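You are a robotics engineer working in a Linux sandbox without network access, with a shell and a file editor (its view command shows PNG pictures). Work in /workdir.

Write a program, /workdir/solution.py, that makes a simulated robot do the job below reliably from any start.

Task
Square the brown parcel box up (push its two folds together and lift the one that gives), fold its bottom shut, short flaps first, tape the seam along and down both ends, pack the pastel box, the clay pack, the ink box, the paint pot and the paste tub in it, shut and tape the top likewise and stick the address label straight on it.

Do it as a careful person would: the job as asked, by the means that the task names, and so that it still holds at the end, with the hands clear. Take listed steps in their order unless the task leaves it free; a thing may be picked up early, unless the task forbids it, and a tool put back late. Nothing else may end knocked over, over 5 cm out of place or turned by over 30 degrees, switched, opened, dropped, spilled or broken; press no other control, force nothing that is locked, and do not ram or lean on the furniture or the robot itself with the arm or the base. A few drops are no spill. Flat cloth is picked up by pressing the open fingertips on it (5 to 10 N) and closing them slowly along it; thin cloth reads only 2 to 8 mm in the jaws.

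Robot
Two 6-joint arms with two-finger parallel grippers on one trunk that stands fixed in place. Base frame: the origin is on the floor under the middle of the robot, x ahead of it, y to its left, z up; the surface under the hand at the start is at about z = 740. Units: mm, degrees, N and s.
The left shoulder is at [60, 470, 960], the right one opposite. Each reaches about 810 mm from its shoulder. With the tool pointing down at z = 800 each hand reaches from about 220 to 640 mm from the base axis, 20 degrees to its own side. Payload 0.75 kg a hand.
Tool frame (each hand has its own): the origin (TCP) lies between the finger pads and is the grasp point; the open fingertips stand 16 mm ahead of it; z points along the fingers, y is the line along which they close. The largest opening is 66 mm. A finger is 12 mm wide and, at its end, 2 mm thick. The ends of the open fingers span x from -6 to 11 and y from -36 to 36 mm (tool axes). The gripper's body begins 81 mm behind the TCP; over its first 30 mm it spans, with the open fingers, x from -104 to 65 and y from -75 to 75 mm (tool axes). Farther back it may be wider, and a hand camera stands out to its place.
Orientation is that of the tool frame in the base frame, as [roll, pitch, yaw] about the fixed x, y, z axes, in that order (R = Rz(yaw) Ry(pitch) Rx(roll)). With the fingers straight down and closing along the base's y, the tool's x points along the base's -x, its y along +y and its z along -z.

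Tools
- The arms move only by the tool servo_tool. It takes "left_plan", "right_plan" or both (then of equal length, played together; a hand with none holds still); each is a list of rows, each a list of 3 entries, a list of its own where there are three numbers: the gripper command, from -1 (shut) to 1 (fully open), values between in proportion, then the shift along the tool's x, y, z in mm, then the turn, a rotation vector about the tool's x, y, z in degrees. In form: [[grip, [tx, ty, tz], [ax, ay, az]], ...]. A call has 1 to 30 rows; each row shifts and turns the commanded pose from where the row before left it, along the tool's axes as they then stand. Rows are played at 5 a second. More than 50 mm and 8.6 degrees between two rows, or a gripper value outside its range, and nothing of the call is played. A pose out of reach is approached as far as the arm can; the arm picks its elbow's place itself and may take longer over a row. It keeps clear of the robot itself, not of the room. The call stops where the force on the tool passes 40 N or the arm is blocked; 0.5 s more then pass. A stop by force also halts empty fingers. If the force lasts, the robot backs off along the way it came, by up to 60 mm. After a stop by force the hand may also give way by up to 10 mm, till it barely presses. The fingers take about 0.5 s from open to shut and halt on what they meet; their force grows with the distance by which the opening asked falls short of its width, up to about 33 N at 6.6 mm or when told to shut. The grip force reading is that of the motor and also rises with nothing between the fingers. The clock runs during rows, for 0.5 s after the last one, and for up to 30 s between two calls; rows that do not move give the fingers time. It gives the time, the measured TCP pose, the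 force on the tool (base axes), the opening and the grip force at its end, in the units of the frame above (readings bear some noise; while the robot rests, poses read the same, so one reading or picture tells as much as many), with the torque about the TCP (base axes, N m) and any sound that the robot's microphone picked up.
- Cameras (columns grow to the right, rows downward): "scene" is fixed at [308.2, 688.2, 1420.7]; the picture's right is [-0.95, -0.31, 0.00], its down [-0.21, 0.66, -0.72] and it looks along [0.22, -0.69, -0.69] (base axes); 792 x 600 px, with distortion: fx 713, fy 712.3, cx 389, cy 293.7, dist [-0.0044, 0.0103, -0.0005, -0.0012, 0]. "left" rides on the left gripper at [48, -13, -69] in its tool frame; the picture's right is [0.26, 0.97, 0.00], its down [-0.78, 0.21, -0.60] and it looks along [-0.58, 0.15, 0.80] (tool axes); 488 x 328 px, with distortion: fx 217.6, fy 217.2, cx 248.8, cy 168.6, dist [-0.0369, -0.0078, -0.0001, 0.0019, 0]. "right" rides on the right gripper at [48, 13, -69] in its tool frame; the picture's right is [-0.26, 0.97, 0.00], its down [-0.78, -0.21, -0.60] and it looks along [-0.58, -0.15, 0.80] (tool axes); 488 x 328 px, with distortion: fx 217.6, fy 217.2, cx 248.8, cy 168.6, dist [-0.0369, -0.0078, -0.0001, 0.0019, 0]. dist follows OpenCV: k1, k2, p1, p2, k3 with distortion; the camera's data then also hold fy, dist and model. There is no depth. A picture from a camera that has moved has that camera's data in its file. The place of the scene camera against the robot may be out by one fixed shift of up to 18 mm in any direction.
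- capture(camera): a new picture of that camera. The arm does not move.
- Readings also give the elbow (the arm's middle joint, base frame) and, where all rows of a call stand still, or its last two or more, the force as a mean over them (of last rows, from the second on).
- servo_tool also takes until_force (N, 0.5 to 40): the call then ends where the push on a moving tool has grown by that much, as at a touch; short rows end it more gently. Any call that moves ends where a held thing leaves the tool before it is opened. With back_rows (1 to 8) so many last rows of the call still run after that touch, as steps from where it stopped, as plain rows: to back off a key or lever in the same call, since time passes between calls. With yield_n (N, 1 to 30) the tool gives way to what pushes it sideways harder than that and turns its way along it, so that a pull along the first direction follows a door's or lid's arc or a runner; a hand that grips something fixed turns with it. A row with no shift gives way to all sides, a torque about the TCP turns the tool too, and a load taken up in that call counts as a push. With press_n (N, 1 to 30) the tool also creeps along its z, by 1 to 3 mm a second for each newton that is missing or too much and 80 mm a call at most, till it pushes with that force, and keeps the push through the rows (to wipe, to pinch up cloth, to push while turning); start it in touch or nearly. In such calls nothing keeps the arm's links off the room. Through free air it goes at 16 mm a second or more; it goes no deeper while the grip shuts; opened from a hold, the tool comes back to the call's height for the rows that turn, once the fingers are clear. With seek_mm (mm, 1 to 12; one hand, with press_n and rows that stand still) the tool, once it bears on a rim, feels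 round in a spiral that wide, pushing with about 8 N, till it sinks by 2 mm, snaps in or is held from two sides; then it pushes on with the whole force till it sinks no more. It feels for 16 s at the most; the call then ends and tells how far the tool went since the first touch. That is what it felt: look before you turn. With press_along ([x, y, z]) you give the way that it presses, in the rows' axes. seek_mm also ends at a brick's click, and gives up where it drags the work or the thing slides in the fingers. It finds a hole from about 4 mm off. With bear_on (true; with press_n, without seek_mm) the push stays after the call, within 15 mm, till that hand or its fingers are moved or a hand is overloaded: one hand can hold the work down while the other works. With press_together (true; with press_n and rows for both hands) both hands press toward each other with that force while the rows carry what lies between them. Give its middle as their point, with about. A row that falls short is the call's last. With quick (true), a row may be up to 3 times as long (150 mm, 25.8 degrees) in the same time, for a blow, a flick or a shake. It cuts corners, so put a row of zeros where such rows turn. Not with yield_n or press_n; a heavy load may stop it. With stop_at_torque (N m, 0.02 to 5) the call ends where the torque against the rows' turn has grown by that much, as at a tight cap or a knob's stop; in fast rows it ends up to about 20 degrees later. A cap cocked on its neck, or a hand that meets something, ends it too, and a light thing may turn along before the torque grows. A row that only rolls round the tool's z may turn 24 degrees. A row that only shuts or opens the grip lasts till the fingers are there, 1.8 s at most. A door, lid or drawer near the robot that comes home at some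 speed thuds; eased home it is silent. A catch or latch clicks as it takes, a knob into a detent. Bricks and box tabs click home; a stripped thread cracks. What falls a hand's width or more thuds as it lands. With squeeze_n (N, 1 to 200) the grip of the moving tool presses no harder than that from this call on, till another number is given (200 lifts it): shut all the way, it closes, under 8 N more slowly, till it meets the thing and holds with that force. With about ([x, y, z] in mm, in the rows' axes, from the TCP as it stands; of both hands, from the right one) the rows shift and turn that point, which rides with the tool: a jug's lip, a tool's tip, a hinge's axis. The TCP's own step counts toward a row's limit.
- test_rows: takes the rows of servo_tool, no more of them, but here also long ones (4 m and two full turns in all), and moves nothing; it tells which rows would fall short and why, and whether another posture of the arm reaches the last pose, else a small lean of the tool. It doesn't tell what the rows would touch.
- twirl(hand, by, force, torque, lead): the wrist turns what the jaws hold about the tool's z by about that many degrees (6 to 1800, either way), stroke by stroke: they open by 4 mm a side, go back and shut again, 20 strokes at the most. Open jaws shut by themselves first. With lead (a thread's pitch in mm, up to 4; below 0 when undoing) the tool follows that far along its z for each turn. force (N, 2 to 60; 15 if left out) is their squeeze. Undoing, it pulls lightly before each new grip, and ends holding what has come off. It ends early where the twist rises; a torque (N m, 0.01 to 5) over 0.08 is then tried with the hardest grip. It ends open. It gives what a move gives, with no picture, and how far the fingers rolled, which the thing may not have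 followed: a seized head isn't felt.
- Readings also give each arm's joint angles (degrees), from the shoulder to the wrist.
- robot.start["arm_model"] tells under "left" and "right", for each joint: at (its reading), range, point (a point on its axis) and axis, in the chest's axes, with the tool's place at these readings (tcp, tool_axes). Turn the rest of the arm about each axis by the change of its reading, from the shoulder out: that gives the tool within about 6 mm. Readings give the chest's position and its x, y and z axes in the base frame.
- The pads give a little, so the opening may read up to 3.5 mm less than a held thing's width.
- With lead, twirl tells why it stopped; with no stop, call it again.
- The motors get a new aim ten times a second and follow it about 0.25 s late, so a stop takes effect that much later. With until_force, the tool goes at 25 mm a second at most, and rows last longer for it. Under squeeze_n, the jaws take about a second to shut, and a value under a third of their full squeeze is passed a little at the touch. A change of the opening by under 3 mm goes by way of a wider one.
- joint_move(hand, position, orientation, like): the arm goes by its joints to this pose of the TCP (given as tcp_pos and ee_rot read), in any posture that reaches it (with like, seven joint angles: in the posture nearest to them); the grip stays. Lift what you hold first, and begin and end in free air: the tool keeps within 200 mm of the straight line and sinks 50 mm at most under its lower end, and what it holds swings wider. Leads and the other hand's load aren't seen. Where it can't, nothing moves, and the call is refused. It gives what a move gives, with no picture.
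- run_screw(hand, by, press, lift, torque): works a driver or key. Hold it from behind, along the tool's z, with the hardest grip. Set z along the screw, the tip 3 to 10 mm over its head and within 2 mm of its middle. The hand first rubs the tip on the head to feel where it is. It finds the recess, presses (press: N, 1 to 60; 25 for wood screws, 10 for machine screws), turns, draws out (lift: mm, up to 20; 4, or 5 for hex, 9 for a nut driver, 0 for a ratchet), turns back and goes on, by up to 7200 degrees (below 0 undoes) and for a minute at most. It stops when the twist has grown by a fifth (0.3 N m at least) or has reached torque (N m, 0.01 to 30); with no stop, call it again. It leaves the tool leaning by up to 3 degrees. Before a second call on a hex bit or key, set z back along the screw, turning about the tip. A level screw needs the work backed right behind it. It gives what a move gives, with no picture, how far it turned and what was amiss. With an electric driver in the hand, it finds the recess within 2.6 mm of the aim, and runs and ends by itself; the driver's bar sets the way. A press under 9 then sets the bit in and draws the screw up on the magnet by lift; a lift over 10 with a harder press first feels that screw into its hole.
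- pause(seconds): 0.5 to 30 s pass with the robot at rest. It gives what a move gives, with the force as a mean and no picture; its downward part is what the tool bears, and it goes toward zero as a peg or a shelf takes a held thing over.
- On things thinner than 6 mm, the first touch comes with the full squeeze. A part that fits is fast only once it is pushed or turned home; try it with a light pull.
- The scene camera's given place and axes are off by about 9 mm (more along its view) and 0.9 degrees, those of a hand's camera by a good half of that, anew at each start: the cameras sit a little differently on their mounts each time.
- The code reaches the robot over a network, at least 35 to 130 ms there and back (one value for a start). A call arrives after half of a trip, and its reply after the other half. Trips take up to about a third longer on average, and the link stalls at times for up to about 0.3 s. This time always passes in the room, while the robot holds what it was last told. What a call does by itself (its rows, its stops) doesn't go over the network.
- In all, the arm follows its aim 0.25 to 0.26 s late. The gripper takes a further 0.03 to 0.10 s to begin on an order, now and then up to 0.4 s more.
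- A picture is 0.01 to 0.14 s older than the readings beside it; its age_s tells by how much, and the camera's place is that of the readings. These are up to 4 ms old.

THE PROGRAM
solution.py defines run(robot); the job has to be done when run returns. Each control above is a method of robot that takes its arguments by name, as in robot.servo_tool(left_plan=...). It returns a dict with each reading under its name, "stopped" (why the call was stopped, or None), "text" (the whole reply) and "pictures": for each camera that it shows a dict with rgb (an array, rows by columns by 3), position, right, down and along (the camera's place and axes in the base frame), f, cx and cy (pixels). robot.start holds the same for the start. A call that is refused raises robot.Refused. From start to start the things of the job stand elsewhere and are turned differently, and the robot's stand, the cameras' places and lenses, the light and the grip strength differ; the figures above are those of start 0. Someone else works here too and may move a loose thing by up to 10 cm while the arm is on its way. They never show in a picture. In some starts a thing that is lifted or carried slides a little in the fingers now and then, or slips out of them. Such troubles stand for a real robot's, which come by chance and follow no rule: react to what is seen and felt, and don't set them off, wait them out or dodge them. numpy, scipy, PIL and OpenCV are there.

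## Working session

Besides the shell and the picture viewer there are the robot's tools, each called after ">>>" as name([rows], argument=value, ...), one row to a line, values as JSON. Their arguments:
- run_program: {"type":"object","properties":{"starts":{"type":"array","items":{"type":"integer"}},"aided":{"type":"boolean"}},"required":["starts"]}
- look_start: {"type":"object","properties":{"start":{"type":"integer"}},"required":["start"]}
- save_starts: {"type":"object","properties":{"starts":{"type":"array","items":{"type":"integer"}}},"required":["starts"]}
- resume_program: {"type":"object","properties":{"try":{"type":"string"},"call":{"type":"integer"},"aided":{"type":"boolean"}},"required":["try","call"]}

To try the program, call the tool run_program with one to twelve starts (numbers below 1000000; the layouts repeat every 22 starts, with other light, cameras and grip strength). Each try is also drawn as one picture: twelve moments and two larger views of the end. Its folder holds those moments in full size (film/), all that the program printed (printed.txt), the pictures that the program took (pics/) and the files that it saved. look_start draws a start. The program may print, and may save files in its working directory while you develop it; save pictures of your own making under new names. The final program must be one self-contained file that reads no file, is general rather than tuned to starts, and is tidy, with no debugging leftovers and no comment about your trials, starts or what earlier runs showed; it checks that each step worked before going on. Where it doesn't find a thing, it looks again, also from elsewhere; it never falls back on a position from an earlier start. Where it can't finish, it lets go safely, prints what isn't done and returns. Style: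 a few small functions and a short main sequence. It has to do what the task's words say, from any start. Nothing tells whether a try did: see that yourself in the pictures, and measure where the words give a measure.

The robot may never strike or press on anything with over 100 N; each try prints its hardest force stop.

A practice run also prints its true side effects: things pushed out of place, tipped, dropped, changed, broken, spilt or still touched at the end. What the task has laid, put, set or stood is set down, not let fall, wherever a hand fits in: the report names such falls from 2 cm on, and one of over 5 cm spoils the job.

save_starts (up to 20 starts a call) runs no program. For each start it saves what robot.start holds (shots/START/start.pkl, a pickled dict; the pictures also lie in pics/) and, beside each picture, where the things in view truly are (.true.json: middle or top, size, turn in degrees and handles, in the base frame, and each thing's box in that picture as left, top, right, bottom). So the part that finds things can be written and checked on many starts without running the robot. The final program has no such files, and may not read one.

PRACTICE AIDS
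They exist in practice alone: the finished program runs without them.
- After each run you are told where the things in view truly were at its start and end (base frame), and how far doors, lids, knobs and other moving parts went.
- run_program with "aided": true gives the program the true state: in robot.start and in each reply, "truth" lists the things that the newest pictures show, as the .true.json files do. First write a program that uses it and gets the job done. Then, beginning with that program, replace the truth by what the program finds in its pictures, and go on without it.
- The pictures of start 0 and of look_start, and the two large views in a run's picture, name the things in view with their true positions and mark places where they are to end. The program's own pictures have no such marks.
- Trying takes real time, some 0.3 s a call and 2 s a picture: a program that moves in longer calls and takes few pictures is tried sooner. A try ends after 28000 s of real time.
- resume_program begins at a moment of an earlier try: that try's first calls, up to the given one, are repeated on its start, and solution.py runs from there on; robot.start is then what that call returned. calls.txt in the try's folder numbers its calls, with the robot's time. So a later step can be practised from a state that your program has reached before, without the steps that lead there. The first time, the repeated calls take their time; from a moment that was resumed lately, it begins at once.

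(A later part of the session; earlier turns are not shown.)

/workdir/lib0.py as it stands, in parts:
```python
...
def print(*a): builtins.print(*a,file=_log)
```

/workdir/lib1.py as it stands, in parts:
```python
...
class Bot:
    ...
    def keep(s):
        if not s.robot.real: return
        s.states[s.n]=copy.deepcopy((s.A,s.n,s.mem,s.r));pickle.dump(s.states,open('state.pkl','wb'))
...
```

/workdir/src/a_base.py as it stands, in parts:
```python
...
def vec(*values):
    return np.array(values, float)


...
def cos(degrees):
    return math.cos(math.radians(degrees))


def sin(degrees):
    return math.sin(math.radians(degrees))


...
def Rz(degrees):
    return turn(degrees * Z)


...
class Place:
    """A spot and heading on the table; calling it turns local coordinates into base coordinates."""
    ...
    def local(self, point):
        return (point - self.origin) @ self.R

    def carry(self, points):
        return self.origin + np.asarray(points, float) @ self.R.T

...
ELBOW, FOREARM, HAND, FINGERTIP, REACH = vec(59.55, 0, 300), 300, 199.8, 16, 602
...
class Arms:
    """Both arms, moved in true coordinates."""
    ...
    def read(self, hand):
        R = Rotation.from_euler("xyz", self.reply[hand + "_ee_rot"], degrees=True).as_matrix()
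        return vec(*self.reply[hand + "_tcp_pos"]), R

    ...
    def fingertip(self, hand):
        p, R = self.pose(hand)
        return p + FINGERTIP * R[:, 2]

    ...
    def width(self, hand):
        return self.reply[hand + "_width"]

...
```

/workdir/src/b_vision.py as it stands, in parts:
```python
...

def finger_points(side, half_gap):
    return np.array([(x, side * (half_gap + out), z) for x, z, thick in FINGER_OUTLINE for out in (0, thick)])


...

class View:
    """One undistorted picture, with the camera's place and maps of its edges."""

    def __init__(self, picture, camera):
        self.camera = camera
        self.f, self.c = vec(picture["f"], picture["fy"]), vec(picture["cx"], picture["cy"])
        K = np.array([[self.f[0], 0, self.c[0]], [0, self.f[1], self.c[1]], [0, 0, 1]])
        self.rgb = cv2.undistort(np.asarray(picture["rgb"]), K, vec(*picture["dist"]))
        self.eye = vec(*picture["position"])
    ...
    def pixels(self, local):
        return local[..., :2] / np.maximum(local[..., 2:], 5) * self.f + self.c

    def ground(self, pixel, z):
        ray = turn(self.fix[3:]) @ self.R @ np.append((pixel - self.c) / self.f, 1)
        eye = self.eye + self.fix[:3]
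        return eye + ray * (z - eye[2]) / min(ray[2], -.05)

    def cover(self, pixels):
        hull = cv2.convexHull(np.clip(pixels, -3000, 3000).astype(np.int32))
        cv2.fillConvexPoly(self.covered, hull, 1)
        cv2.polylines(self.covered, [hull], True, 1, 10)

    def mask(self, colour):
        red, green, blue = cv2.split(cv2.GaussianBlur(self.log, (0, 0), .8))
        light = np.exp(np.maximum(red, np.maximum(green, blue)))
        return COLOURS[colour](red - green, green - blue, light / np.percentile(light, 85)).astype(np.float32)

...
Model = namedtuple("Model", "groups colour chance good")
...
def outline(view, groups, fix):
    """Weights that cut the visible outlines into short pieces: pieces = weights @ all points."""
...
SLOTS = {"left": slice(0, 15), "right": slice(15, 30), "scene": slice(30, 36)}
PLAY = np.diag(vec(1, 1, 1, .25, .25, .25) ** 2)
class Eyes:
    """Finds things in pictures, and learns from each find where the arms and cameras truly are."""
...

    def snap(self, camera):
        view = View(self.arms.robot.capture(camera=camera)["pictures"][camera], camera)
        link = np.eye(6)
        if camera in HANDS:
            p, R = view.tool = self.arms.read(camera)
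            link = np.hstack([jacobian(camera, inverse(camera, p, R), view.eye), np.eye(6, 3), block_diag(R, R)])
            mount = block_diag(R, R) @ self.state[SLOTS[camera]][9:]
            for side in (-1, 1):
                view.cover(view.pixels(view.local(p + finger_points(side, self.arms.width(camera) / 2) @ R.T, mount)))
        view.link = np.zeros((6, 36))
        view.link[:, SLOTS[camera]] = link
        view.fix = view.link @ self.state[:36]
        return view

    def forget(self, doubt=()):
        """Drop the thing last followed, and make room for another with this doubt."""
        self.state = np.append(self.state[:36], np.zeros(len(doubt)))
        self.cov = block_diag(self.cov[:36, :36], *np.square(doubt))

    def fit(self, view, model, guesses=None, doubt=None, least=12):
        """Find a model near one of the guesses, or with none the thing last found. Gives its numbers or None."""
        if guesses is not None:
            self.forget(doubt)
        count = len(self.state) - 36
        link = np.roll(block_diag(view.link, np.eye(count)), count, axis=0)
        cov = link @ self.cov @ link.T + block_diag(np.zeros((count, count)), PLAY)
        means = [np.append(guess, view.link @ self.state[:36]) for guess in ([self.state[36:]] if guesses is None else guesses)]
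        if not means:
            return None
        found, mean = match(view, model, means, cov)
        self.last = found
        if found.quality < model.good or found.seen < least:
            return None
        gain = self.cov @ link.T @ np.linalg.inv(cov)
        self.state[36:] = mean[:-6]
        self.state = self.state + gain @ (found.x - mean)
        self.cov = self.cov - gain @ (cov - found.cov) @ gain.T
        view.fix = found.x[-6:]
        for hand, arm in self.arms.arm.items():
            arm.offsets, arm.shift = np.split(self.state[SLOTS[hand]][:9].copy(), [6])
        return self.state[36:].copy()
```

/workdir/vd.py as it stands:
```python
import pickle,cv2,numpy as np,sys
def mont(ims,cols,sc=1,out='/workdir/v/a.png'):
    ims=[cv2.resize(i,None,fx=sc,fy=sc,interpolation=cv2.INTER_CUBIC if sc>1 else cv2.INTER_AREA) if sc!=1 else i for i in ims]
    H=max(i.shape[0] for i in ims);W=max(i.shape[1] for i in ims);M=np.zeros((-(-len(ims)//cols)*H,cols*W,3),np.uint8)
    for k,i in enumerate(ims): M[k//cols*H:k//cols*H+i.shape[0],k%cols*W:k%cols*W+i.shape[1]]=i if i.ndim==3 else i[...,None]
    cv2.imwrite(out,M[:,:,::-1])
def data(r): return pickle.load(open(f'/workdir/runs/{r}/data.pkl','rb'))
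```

View /workdir/v/a.png

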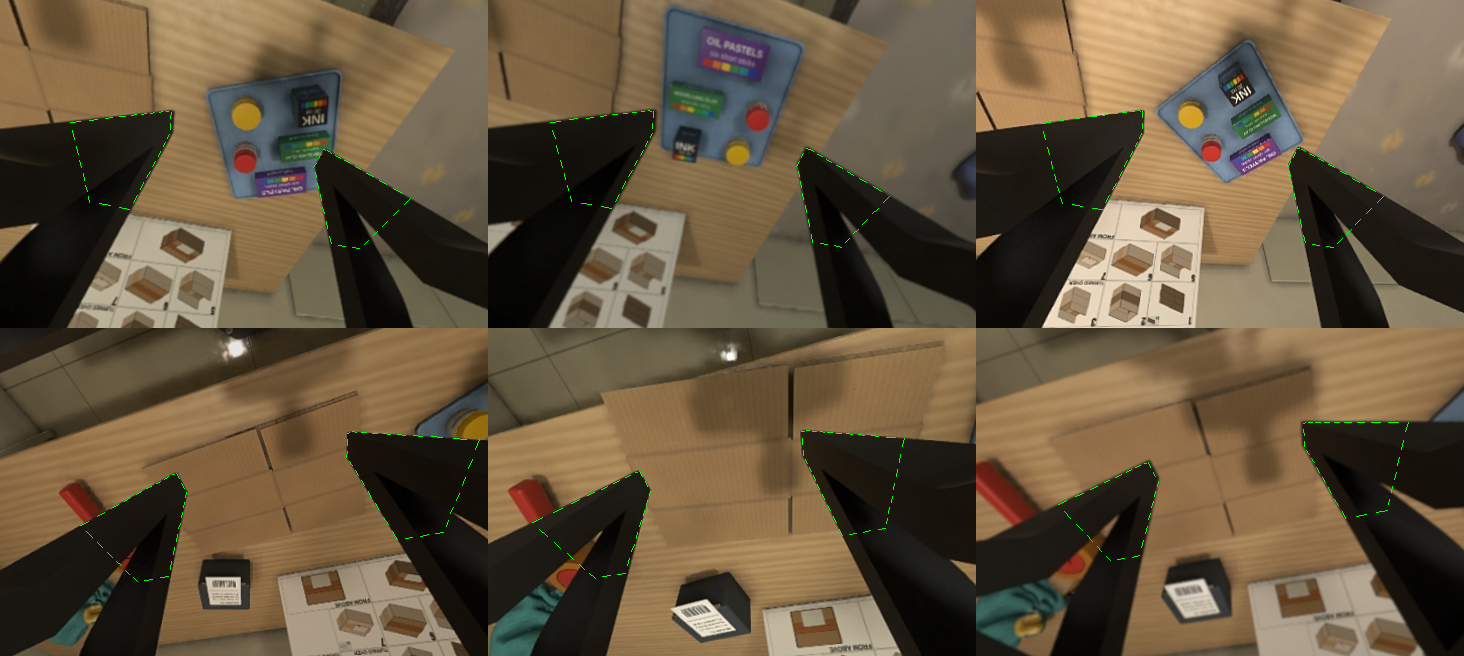

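```bash
cd /workdir; python3 - <<'E'
s=open('src/b_vision.py').read()
old=s[s.index('def finger_points'):s.index('class View')]
s=s.replace(old,'''def fingers(p, R, width, length=1):
    """The two fingers as wedges, length times 36 mm back from their tips."""
    tips = np.array([(x, y, FINGERTIP) for x in (7.5, -2) for y in (.4, 2.2)])
    roots = np.array([(x, y, -20) for x in (16, -12.3) for y in (2.7, 14.7)])
    wedge = np.vstack([tips, tips + length * (roots - tips)]) + width / 2 * Y
    return [p + wedge * (1, side, 1) @ R.T for side in (-1, 1)]


''')
s=s.replace('''            for side in (-1, 1):
                view.cover(view.pixels(view.local(p + finger_points(side, self.arms.width(camera) / 2) @ R.T, mount)))
''','''            for finger in fingers(p, R, self.arms.width(camera), 2.1) if cover else ():
                view.cover(view.pixels(view.local(finger, mount)))
''').replace('def snap(self, camera):','def snap(self, camera, cover=True):').replace('p, R = view.tool = self','p, R = self')
s=s.replace('''    def forget(self, doubt=()):''','''    def learn_mount(self, hand):
        """Where the camera sits on the hand, from where it shows the open fingers."""
        view = self.snap(hand, cover=False)
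        view.link[:, SLOTS[hand]][:, :9] = 0
        view.play = PLAY / 100
        shape = fingers(*self.arms.read(hand), self.arms.width(hand))
        return self.fit(view, Model(lambda: shape, "black", .2, .36), [()], ()) is not None

    def forget(self, doubt=()):''').replace('np.zeros((count, count)), PLAY)','np.zeros((count, count)), view.play)').replace('''        view.fix = view.link @ self.state[:36]
''','''        view.fix, view.play = view.link @ self.state[:36], PLAY
''')
open('src/b_vision.py','w').write(s)
E
cat > src/c_models.py <<'E'


# ---------------------------------------------------------------- the things

def cuboid(length, width, low, high, x=0, y=0):
    return np.array([(x + i * length / 2, y + j * width / 2, z) for i in (-1, 1) for j in (-1, 1) for z in (low, high)])


def drum(diameter, low, high, x=0, y=0):
    return np.array([(x + diameter / 2 * cos(a), y + diameter / 2 * sin(a), z)
                     for a in range(0, 360, 24) for z in (low, high)])


def on_table(*groups):
    return lambda x, y, yaw: [Place(x, y, yaw).carry(group) for group in groups]


def flat_lines(short=123, long=126, hinge=42, long_hinge=46, left=111, crease=-50, right=-270, rise=0):
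    """Edges and creases of the flat box, from the middle of its lower long wall."""
    lines = [((-long, left, 6), (long, left, 6)), ((-long, right, 9), (long, right, 9)),
             ((-long, crease, 12 + rise), (long, crease, 12 + rise))]
    lines += [((side * x, left, 7), (side * x, crease, 12 + rise)) for side in (-1, 1) for x in (short, hinge)]
    return lines + [((side * x, crease, 12 + rise), (side * x, right, 11)) for side in (-1, 1) for x in (long, long_hinge)]


FLAT_BOX = Model(on_table(*flat_lines()), None, .25, .38)

TRAY = 6    # height of the tray's floor
Good = namedtuple("Good", "name size model symmetry depth spot tool")


def good(name, colour, size, lid, depth, spot, tool):
    """Depth of the grip, spot in the box, and the tool's heading, pitch and roll there."""
    shape = drum(size[0], TRAY + size[2] - lid, TRAY + size[2]) if lid else cuboid(*size[:2], TRAY, TRAY + size[2])
    symmetry = 15 if lid else 90 if size[0] == size[1] else 180
    return Good(name, size, Model(on_table(shape), colour, .2, .4), symmetry, depth, spot, tool)


GOODS = (good("pastel box", "purple", (100, 52, 22), 0, 12, (48, -20), (126, 27, -3)),
         good("clay pack", "green", (85, 40, 28), 0, 14, (-56, -28), (47, 31, 4)),
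         good("ink box", "black", (42, 42, 55), 0, 16, (-3, -49), (90, 20, 0)),
         good("paint pot", "red", (40, 40, 46), 12, 16, (-33, 46), (-87, 26, -3)),
         good("paste tub", "yellow", (46, 46, 36), 12, 14, (28, 53), (-105, 30, 0)))

LABEL = Model(on_table(cuboid(114, 76, 75, 75.2)), "white", .2, .45)


def gun_parts(hx=20, hy=8, d=72, top=56, x=-94, y=-17, length=116, width=24, slant=0, low=12, high=46):
    return drum(d, top - .2, top, hx, hy), cuboid(length, width, low, high) @ Rz(slant).T + (x, y, 0)


GUN = Model(on_table(*gun_parts()), "red", .2, .4)
E
cat > rep.py <<'E'
exec(''.join(open('/workdir/src/'+f).read() for f in('a_base.py','b_vision.py','c_models.py')))
import pickle,time,copy
from vd import *
np.set_printoptions(precision=1,suppress=True,linewidth=200)
class Fake:
    def capture(s,camera): return {'pictures':{camera:s.d['pic']}}
def setup(D):
    r=Fake();r.start=D[0]['r'];a=Arms(r);return a,Eyes(a)
def at(a,d): a.robot.d=d;a.reply=d['r']
def over(v,model,x,col=(0,255,0),im=None):
    im=v.rgb.copy() if im is None else im;G=model.groups(*x[:-6]);W=outline(v,G,x[-6:])
    if len(W):
      for a,b in np.clip(v.pixels(W@v.local(np.vstack(G),x[-6:])),-2000,2000): cv2.line(im,tuple((a*16).astype(int)),tuple(((a+b)*8).astype(int)),col,1,cv2.LINE_AA,4)
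    return im
def blobs(view,colour,z,centre,within):
    n,_,st,c=cv2.connectedComponentsWithStats(cv2.morphologyEx(((view.mask(colour)>.5)&(view.covered==0)).astype(np.uint8),cv2.MORPH_CLOSE,np.ones((7,7))))
    P=[view.ground(c[i],z)[:2] for i in np.argsort(-st[1:,4])+1 if st[i,4]>120]
    return [p for p in P if np.hypot(*(p-centre))<within][:3]
E
cat > t.py <<'E'
from rep import *
ims=[];keep={}
for st in (9,0,2,7,12,14,21,33):
    t0=time.time();D=data(f'080_start{st}');T=D[-1]['T'];a,e=setup(D);o=f'{st} '
    for i in (1,7): at(a,D[i]);o+=f"{e.learn_mount(D[i]['cam'])} "
    t=T['box inside'];c=vec(*t['top'])+Rz(t['yaw']+90)@vec(40,0,0);tr=vec(*c[:2],t['yaw']+90);G=[(450,y,w) for y in(-70,20) for w in range(-42,43,12)]
    for i in (1,2,3,4,7,8,9,10):
        at(a,D[i]);v=e.snap(D[i]['cam']);x=e.fit(v,FLAT_BOX,G,(35,35,5));o+=f'{e.last.quality:.2f} '
        if x is not None: G=None
    print(o,'err',x-tr if x is not None else None,f'{time.time()-t0:.0f}s');print('   L',e.state[:12],'R',e.state[15:27]);keep[st]=(e.state.copy(),e.cov.copy());o='   '
    for k,g in enumerate(GOODS):
        t=T[g.name];at(a,D[6]);v=e.snap('left') if k==0 else v
        x=e.fit(v,g.model,[(*p,w) for p in blobs(v,g.model.colour,770,vec(520,310),260) for w in(range(0,g.symmetry,15))],(12,12,6),8)
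        o+=f"{g.name[:4]} {e.last.quality:.2f} {None if x is None else np.r_[x[:2]-t['centre'][:2],(x[2]-t['yaw']+g.symmetry/2)%g.symmetry-g.symmetry/2]} "
        im=over(v,g.model,e.last.x,im=None if k==0 else im)
    print(o);ims+=[im]*(st in(9,0,2));o='   '
    at(a,D[11]);v=e.snap('right');t=T['red tape gun'];x=e.fit(v,GUN,[(*(p-Rz(w)[:2,:2]@(20,8)),w) for p in blobs(v,'red',796,vec(520,-400),200) for w in range(-30,31,15)],(12,12,6));o+=f"gun {e.last.quality:.2f} {None if x is None else x-vec(*t['centre'][:2],t['yaw'])}";ims+=[over(v,GUN,e.last.x)]*(st in(9,0,2))
    at(a,D[13]);v=e.snap('right');t=T['address label'];x=e.fit(v,LABEL,[(*p,w) for p in blobs(v,'white',815,vec(670,-230),200) for w in range(-45,46,15)],(12,12,6));o+=f" label {e.last.quality:.2f} {None if x is None else x-vec(*t['centre'][:2],t['yaw']+90)}";ims+=[over(v,LABEL,e.last.x)]*(st in(9,0,2));print(o)
mont(ims,3);pickle.dump(keep,open('cal.pkl','wb'))
E
time timeout 550 python3 t.py
```

```text
9 True True 0.53 0.50 0.53 0.50 0.48 0.49 0.51 0.46  err [-3.5 -4.6  0.3] 14s
   L [ 0.1  0.1  0.   0.8  1.8 -1.5  5.7  1.5 -1.4  5.4  2.1 -1.3] R [ 0.5 -0.   0.4 -3.4  1.1 -2.  -0.7  2.8 -1.1  2.3 -0.2  4.9]
   past 0.46 None clay 0.37 None ink  0.46 [-2.5 -6.  -1.3] pain 0.71 [-6.3 -5.2 -4.1] past 0.69 [-2.2 -5.2 -4.2] 
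   gun 0.51 [ 9.1 -2.8 -0.4] label 0.68 [-5.2 -6.6 -0.1]
0 True True 0.53 0.50 0.50 0.50 0.53 0.58 0.54 0.52  err [-3.   0.9  0.1] 15s
   L [ 0.3  0.1  0.2 -0.5 -0.2  1.   0.7  0.6  0.9  1.   0.6  0.7] R [ 0.2 -0.  -0.1  0.8 -0.6  2.4  0.4 -3.5 -3.1 -3.5 -5.8  8. ]
   past 0.64 [-0.2  2.5  2. ] clay 0.54 [-1.6  2.6  3.1] ink  0.54 [-1.5 -2.3  6.1] pain 0.71 [-0.8  1.3  5.4] past 0.70 [2.2 0.8 5.4] 
   gun 0.53 [17.5  0.7 -0.3] label 0.66 [-0.4  1.9 -0. ]
2 True True 0.53 0.54 0.51 0.51 0.47 0.48 0.46 0.45  err [-0.8  1.9  2.1] 15s
   L [ 0.3  0.2  0.4 -3.2  0.3 -1.1 -1.3 -5.5  1.4  1.4  1.9  2.2] R [-0.  -0.5 -0.3  2.6  0.2 -2.1  2.4 -4.2 -4.5 -5.3 -2.  -0.3]
   past 0.67 [-9.3  6.8  0.3] clay 0.43 [-8.3  2.9  0.8] ink  0.42 [-4.   7.7  0.1] pain 0.70 [-7.8  5.2 -1.4] past 0.69 [-2.8  4.8 -2.2] 
   gun 0.51 [19.4  4.8  0.9] label 0.62 [-1.   6.2  1.2]
7 False False 0.52 0.51 0.48 0.49 0.52 0.55 0.50 0.51  err [-6.6  1.5  1.7] 14s
   L [ 0.7  0.3  0.3 -3.5  1.3 -0.5  2.5 -5.2  3.9  0.   0.2 -1.7] R [ 0.7 -0.1  0.2 -1.   0.  -1.8  0.1 -0.6 -1.   0.9 -0.1  0.5]
   past 0.51 None clay 0.47 [ 0.2  7.2 -0.8] ink  0.38 None pain 0.70 [-4.1  7.1  1.3] past 0.69 [-3.9  5.8  0.9] 
   gun 0.61 [9.7 2.  1.7] label 0.33 None
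12 True True 0.51 0.53 0.51 0.50 0.48 0.52 0.48 0.50  err [-2.4 -1.   0.8] 14s
   L [-0.2 -0.2  0.1  3.  -2.2 -0.7 -2.   9.6 -0.3  2.4 -0.1 -1.1] R [-0.2  0.1 -0.1  0.5  1.4  0.7  3.6 -0.4  0.5  1.5 -3.3 -3. ]
   past 0.58 [4.  3.5 2.6] clay 0.65 [6.7 3.6 0.2] ink  0.38 None pain 0.69 [3.1 3.4 6.2] past 0.14 None 
   gun 0.50 [14.8  7.2  0.9] label 0.67 [-2.   2.1 -0.3]
14 True False 0.52 0.50 0.50 0.49 0.55 0.57 0.51 0.53  err [-6.1  4.   0.5] 15s
   L [ 0.6  0.1  0.2 -0.7 -1.3 -2.6 -2.3  4.1  1.9  2.9 -1.1  1.1] R [ 0.5  0.4  0.1 -1.3  3.2 -3.1  8.   4.5 -2.8 -2.2 -2.3  3.9]
   past 0.65 [-1.4  6.4  1.8] clay 0.55 None ink  0.31 None pain 0.70 [-6.   3.9  5.4] past 0.69 [-3.2  6.3  5.7] 
   gun 0.53 [13.4  7.1  0.6] label 0.69 [-7.5  3.8  0.4]
21 True True 0.53 0.54 0.50 0.51 0.50 0.51 0.53 0.46  err [0.7 2.8 0.1] 15s
   L [ 0.1  0.1  0.1 -2.6  2.1  0.9 -1.3 -5.9  0.5  7.2 -1.4  0.8] R [-0.3 -0.1 -0.3  1.1  1.4 -3.3  2.6 -0.2 -4.   0.3 -3.3  0.3]
   past 0.70 [-7.1  3.6  0.5] clay 0.60 [-4.2  5.   0.6] ink  0.53 [-7.   3.2  6.9] pain 0.70 [-10.2   2.3   7.3] past 0.70 [-8.1  2.9  7. ] 
   gun 0.55 [16.   7.1 -0.5] label 0.59 [-1.9  6.3 -0.6]
33 False False 0.47 0.46 0.47 0.45 0.52 0.54 0.51 0.50  err [ 3.4  6.8 -1.7] 15s
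   L [-0.   0.7  0.6 -0.3 -1.4  0.6 -2.7 -2.5  4.6 -2.4  3.4  1.6] R [-0.2 -0.1 -0.2 -0.4  1.2  1.6  1.6  5.7 -3.9 -2.3 -1.3 -0.1]
   past 0.68 [-0.5  0.3 -3.5] clay 0.67 [-4.7 -4.5 -2. ] ink  0.48 [ -8.2 -10.4  -6.1] pain 0.69 [ -4.3 -10.5  -4. ] past 0.14 None 
   gun 0.58 [15.4  7.3 -0.9] label 0.64 [-3.4  2.1 -1.2]
real	2m27.141s
user	2m40.953s
sys	0m8.184s
```

View /workdir/v/a.png

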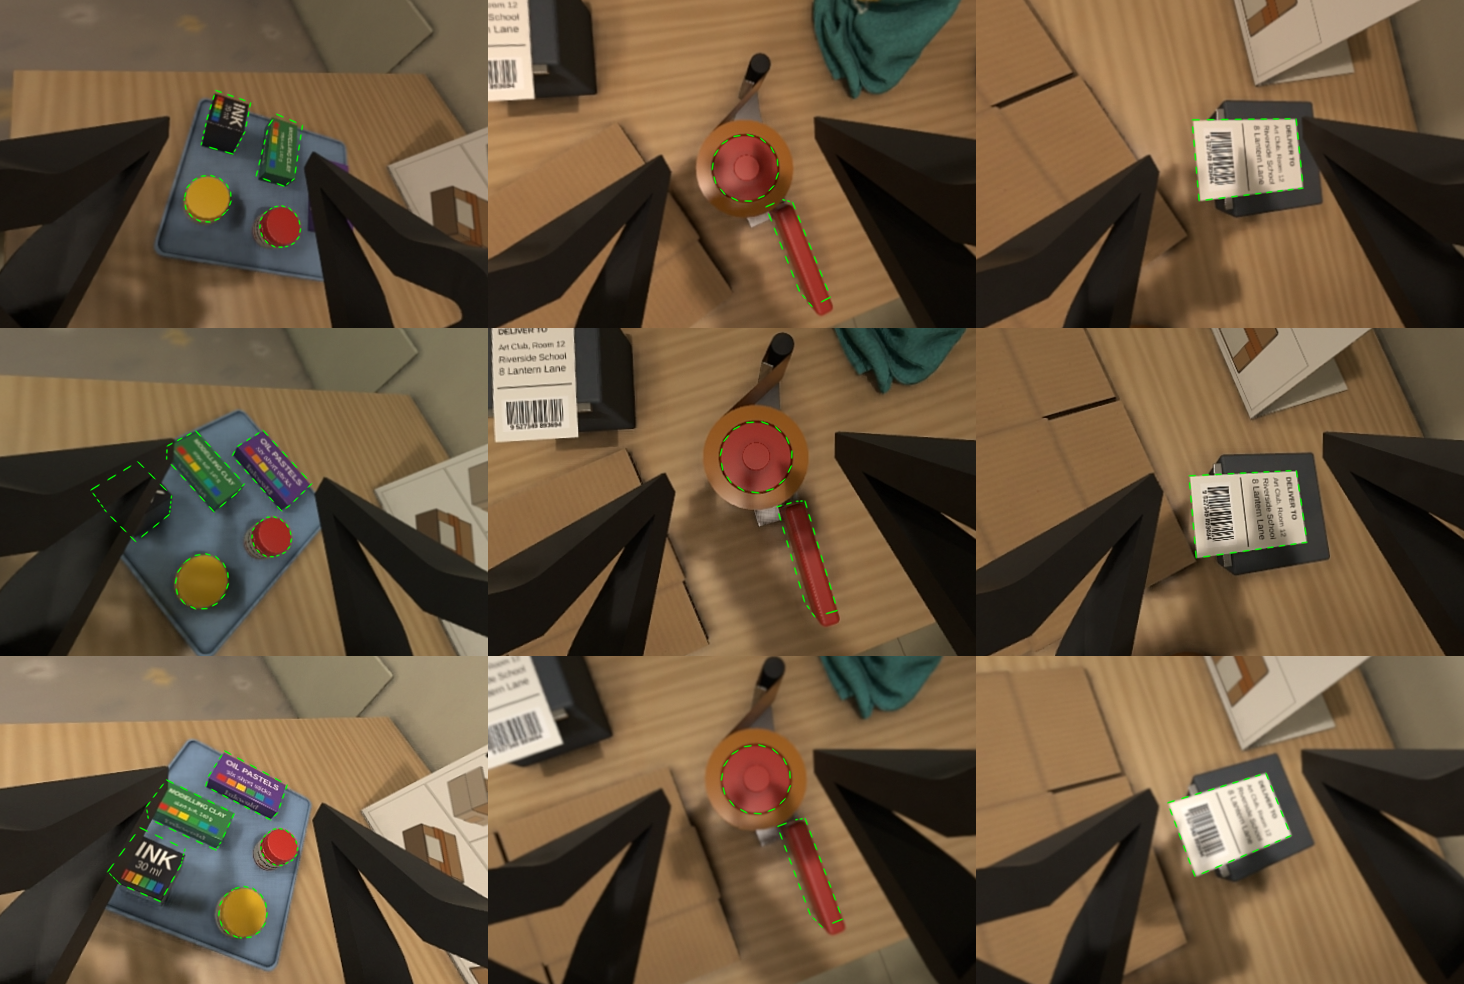

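```bash
cd /workdir; ls; wc -l src/*.py common.py lib0.py lib1.py rep.py vd.py; cat src/a_base.py
```

```text
__pycache__
cal.pkl
cam.py
common.py
d.sh
dry.py
err.pkl
fitf.py
fitk.py
kin.py
last.sh
lay.py
layouts.pkl
lg.sh
lib0.py
lib1.py
ls.sh
mont.py
pics
rep.py
runs
shots
solution.py
src
srch.py
start0
t.py
t2.py
t3.py
t4.py
t5.py
t6.py
t7.py
t8.py
t9.py
tab.py
v
vd.py
vis0.py
  313 src/a_base.py
  263 src/b_vision.py
   52 src/c_models.py
  295 common.py
  114 lib0.py
  187 lib1.py
   18 rep.py
    7 vd.py
 1249 total
"""Square up a parcel box, tape its bottom, pack it, tape its top and label it."""
import math
from collections import namedtuple

import cv2
import numpy as np
from scipy.linalg import block_diag
from scipy.ndimage import map_coordinates
from scipy.spatial.transform import Rotation

TABLE = 740
X, Y, Z = np.eye(3)
NONE = np.zeros(3)
OPEN, SHUT = 1, -1
HANDS = ("left", "right")


class Trouble(Exception):
    """A step did not go as it should."""


# ---------------------------------------------------------------- geometry

def vec(*values):
    return np.array(values, float)


def unit(v):
    return np.asarray(v, float) / np.linalg.norm(v)


def cos(degrees):
    return math.cos(math.radians(degrees))


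def sin(degrees):
    return math.sin(math.radians(degrees))


def heading(v):
    return math.degrees(math.atan2(v[1], v[0]))


def wrap(degrees):
    return (np.asarray(degrees) + 180) % 360 - 180


def turn(rotvec):
    return cv2.Rodrigues(np.radians(np.asarray(rotvec, float)))[0]


def rotvec(R):
    return Rotation.from_matrix(R).as_rotvec(degrees=True)


def Rx(degrees):
    return turn(degrees * X)


def Ry(degrees):
    return turn(degrees * Y)


def Rz(degrees):
    return turn(degrees * Z)


def frame(z, x=None, y=None):
    """Axes with z as given and x or y as near as possible to the direction given."""
    z = unit(z)
    x = unit(np.cross(y, z) if x is None else x - z * np.dot(x, z))
    return np.array([x, np.cross(z, x), z]).T


DOWN = frame(-Z, y=Y)


class Place:
    """A spot and heading on the table; calling it turns local coordinates into base coordinates."""

    def __init__(self, x, y, yaw):
        self.pose, self.yaw = vec(x, y, yaw), yaw
        self.origin, self.R = vec(x, y, TABLE), Rz(yaw)
        self.u, self.v = self.R[:, 0], self.R[:, 1]

    def __call__(self, u, v, z):
        return self.origin + self.R @ vec(u, v, z)

    def local(self, point):
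        return (point - self.origin) @ self.R

    def carry(self, points):
        return self.origin + np.asarray(points, float) @ self.R.T

    def near(self, pose, mm, degrees):
        return np.hypot(*(self.pose - pose)[:2]) < mm and abs(wrap(self.yaw - pose[2])) < degrees

    def lean(self, along, across, bracket):
        """Fingers down, the hand leaning toward +u and +v, its bracket at a heading from u."""
        z = vec(-sin(along) / cos(along), -sin(across) / cos(across), -1)
        return self.R @ frame(z, x=-vec(cos(bracket), sin(bracket), 0))


# ---------------------------------------------------------------- arm model

SHOULDER = {"left": vec(60, 470, 960), "right": vec(60, -470, 960)}
SIDE = {"left": -1, "right": 1}
ELBOW, FOREARM, HAND, FINGERTIP, REACH = vec(59.55, 0, 300), 300, 199.8, 16, 602
LOWEST, HIGHEST = vec(-175, -104, 2, -175, 8, -175), vec(175, 70, 178, 175, 126, 175)
STIFFNESS = vec(60, 265, 227, 14, 37, 10)       # N m per radian
FRICTION = vec(.11, .28, .42, .2, .22, .2)      # degrees by which a joint trails its command


def links(hand, q):
    """Elbow, wrist, TCP, tool axes and the six joint axes at these joint angles."""
    side = SIDE[hand]
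    R1 = Rz(side * q[0])
    R3 = R1 @ Ry(q[1] + q[2])
    R4 = R3 @ Rz(side * q[3])
    R6 = R4 @ Ry(q[4]) @ Rz(side * q[5])
    elbow = SHOULDER[hand] + R1 @ Ry(q[1]) @ ELBOW
    wrist = elbow + FOREARM * R3[:, 2]
    axes = np.array([side * Z, R1[:, 1], R1[:, 1], side * R3[:, 2], R4[:, 1], side * R6[:, 2]])
    return elbow, wrist, wrist + HAND * R6[:, 2], R6, axes


def forward(hand, q):
    return links(hand, q)[2:4]


def stretch(hand, p, R):
    return np.linalg.norm(p - HAND * R[:, 2] - SHOULDER[hand])


def inverse(hand, p, R):
    wrist = p - HAND * R[:, 2] - SHOULDER[hand]
    upper, kink = np.linalg.norm(ELBOW), heading(ELBOW[::-2])
    bend = math.degrees(math.acos(np.clip((wrist @ wrist - upper ** 2 - FOREARM ** 2) / (2 * upper * FOREARM), -1, 1)))
    lift = heading((wrist[2], np.hypot(*wrist[:2]))) - heading((upper + FOREARM * cos(bend), FOREARM * sin(bend)))
    M = (Rz(heading(wrist)) @ Ry(lift + bend)).T @ R
    side = SIDE[hand]
    return vec(side * heading(wrist), lift - kink, bend + kink, side * heading(M[:, 2]),
               heading((M[2, 2], np.hypot(*M[:2, 2]))), side * heading((-M[2, 0], M[2, 1])))


def margin(hand, p, R):
    """Millimetres of reach or degrees of a joint's range that are left, whichever is less."""
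    q = inverse(hand, p, R)
    return min(REACH - stretch(hand, p, R), (q - LOWEST).min(), (HIGHEST - q).min())


def within_reach(hand, p, R, spare=0):
    """The tool axes, leant toward the shoulder as far as it takes to reach p."""
    axis = np.cross(R[:, 2], p - SHOULDER[hand])
    for degrees in np.arange(0, 45, .5):
        leant = turn(degrees * unit(axis)) @ R
        if stretch(hand, p, leant) <= REACH - spare:
            return leant
    raise Trouble(f"the {hand} hand cannot reach {np.round(p)}")


def jacobian(hand, q, point):
    """Shift of a point on the tool (mm) and turn of the tool (degrees) per degree of each joint."""
    elbow, wrist, _, _, axes = links(hand, q)
    pivots = np.array([SHOULDER[hand], SHOULDER[hand], elbow, wrist, wrist, wrist])
    return np.hstack([np.radians(np.cross(axes, point - pivots)), axes]).T


def joint_lead(hand, q, way):
    """Degrees by which the command must lead each joint to make up for friction and sag."""
    elbow, wrist, _, R, axes = links(hand, q)
    masses = ((wrist + 100 * R[:, 2], .9), ((elbow + wrist) / 2, .9), ((SHOULDER[hand] + elbow) / 2, .8))
    shoulder = sum(np.cross(at - SHOULDER[hand], -.00981 * kg * Z) for at, kg in masses) @ axes[1]
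    forearm = np.cross(100 * R[:, 2], -.00883 * Z) @ axes[3]
    return (FRICTION + vec(0, .065 * abs(shoulder), 0, 0, 0, 0)) * way - vec(0, .13 * shoulder + .1, .33, .45 * forearm, 0, 0)


# ---------------------------------------------------------------- motion

# A way point: TCP, tool axes, gripper command and the force to push with. None keeps what was.
To = namedtuple("To", "p R grip push", defaults=(None,) * 4)


def tip(p, R, grip=None, push=None):
    """The way point that puts the fingertips at p."""
    return To(p - FINGERTIP * R[:, 2], R, grip, push)


class Arm:
    """Turns true way points into the rows that bring a soft, miscalibrated arm there."""

    def __init__(self, hand, read):
        self.hand, self.sent = hand, read
        self.aim = To(*read, OPEN, NONE)
        self.offsets, self.shift = np.zeros(6), NONE
        self.way, self.trim = np.zeros(6), np.zeros(6)
        self.q = inverse(hand, *read)
        self.hold()

    def hold(self, contact=NONE, weight=0, centre=NONE):
        """Say where the held tool touches the work and where its weight hangs (tool axes)."""
        self.contact, self.weight, self.centre = contact, weight, centre

    def true(self, p, R):
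        p, R = forward(self.hand, inverse(self.hand, p, R) + self.offsets)
        return p + self.shift, R

    def joints(self, p, R):
        return inverse(self.hand, p - self.shift, within_reach(self.hand, p - self.shift, R))

    def row(self, to):
        q = self.joints(to.p, to.R)
        change = wrap(q - self.q)
        self.way = np.clip(self.way + change / .15, -1, 1)
        self.trim = self.trim * np.exp(-np.abs(change).max() / 25)
        torque = sum(jacobian(self.hand, q, to.p + to.R @ at)[:3].T @ force
                     for at, force in ((self.contact, to.push), (self.centre, self.weight * Z)))
        give = np.degrees(np.degrees(torque) / 1000 / STIFFNESS)
        p, R = forward(self.hand, q - self.offsets + joint_lead(self.hand, q, self.way) + self.trim + give)
        p0, R0 = self.sent
        shift, spin = R0.T @ (p - p0), rotvec(R0.T @ R)
        share = 1 / max(1, np.linalg.norm(shift) / 49.5, np.linalg.norm(spin) / 8.5)
        self.sent, self.aim, self.q = (p0 + R0 @ shift * share, R0 @ turn(spin * share)), to, q
        return [float(to.grip), (shift * share).tolist(), (spin * share).tolist()]


def between(a, b, t):
    return To(a.p + (b.p - a.p) * t, a.R @ turn(rotvec(a.R.T @ b.R) * t), b.grip, a.push + (b.push - a.push) * t)


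class Arms:
    """Both arms, moved in true coordinates."""

    def __init__(self, robot):
        self.robot, self.reply, self.heard = robot, robot.start, ""
        self.arm = {hand: Arm(hand, self.read(hand)) for hand in HANDS}

    def read(self, hand):
        R = Rotation.from_euler("xyz", self.reply[hand + "_ee_rot"], degrees=True).as_matrix()
        return vec(*self.reply[hand + "_tcp_pos"]), R

    def pose(self, hand):
        return self.arm[hand].true(*self.read(hand))

    def fingertip(self, hand):
        p, R = self.pose(hand)
        return p + FINGERTIP * R[:, 2]

    def aim(self, hand):
        return self.arm[hand].aim

    def width(self, hand):
        return self.reply[hand + "_width"]

    def move(self, step=36, swing=6.5, **ways):
        """Straight lines through each hand's way points, at most step mm and swing degrees a row."""
        ways = {hand: way if isinstance(way, list) else [way] for hand, way in ways.items()}
        now, points = {hand: self.aim(hand) for hand in ways}, {hand: [] for hand in ways}
        for leg in range(max(map(len, ways.values()))):
            goal = {hand: To(*(old if new is None else new for old, new in zip(now[hand], way[min(leg, len(way) - 1)])))
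                    for hand, way in ways.items()}
            rows = max(max(np.linalg.norm(b.p - a.p) / step, np.linalg.norm(rotvec(a.R.T @ b.R)) / swing,
                           np.linalg.norm(b.push - a.push) / 3, 1) for a, b in zip(now.values(), goal.values()))
            rows = math.ceil(rows - 1e-6)
            for hand in ways:
                points[hand] += [between(now[hand], goal[hand], (k + 1) / rows) for k in range(rows)]
            now = goal
        for first in range(0, max(map(len, points.values())), 30):
            self.play({hand: way[first:first + 30] for hand, way in points.items()})

    def play(self, points):
        for hand, way in points.items():
            for to in way:
                self.arm[hand].joints(to.p, to.R)
        plans = {hand + "_plan": [self.arm[hand].row(to) for to in way] for hand, way in points.items()}
        self.reply = self.robot.servo_tool(**plans)
        self.heard += "".join(line for line in self.reply["text"].splitlines() if "heard" in line)
        if self.reply["stopped"] or "out of reach" in self.reply["text"]:
            for hand, arm in self.arm.items():
                arm.sent, arm.aim = self.read(hand), To(*self.pose(hand), arm.aim.grip, NONE)
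            raise Trouble(self.reply["stopped"] or "a hand fell short")

    def go(self, **goals):
        """Through free air, each joint turning evenly."""
        ends = {hand: (self.arm[hand].q, self.arm[hand].joints(to.p, to.R)) for hand, to in goals.items()}
        for rows in range(2, 120):
            paths = {hand: [forward(hand, q) for q in np.linspace(*qs, rows + 1)] for hand, qs in ends.items()}
            if all(np.abs(b - a).max() <= 12 * rows for a, b in ends.values()) and all(
                    np.linalg.norm(b[0] - a[0]) <= 42 and np.trace(a[1].T @ b[1]) >= 1 + 2 * cos(7.6)
                    for path in paths.values() for a, b in zip(path, path[1:])):
                break
        self.move(60, 9, **{hand: [To(p + self.arm[hand].shift, R, goals[hand].grip, NONE) for p, R in path[1:]]
                            for hand, path in paths.items()})

    def settle(self, *hands):
        """Trim away what is left between the aim and the reading."""
        for _ in range(2):
            off = [hand for hand in hands if np.linalg.norm(self.pose(hand)[0] - self.aim(hand).p) > 1.5]
            if not off:
                return
            for hand in off:
                arm = self.arm[hand]
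                error = wrap(arm.q - arm.joints(*self.pose(hand)))
                error[np.abs(error) < .07] = 0
                arm.trim = arm.trim + np.clip(np.where(error * arm.way < np.abs(error) / 2, .6, 1) * error, -1.5, 1.5)
                arm.way = np.where(error != 0, np.sign(error), arm.way)
            self.move(**{hand: [To(), To()] for hand in off})

    def grip(self, hand, grip):
        self.move(**{hand: To(grip=grip)})

    def shove(self, hand, shift, **how):
        self.move(**{hand: To(self.aim(hand).p + shift, push=NONE)}, **how)
```

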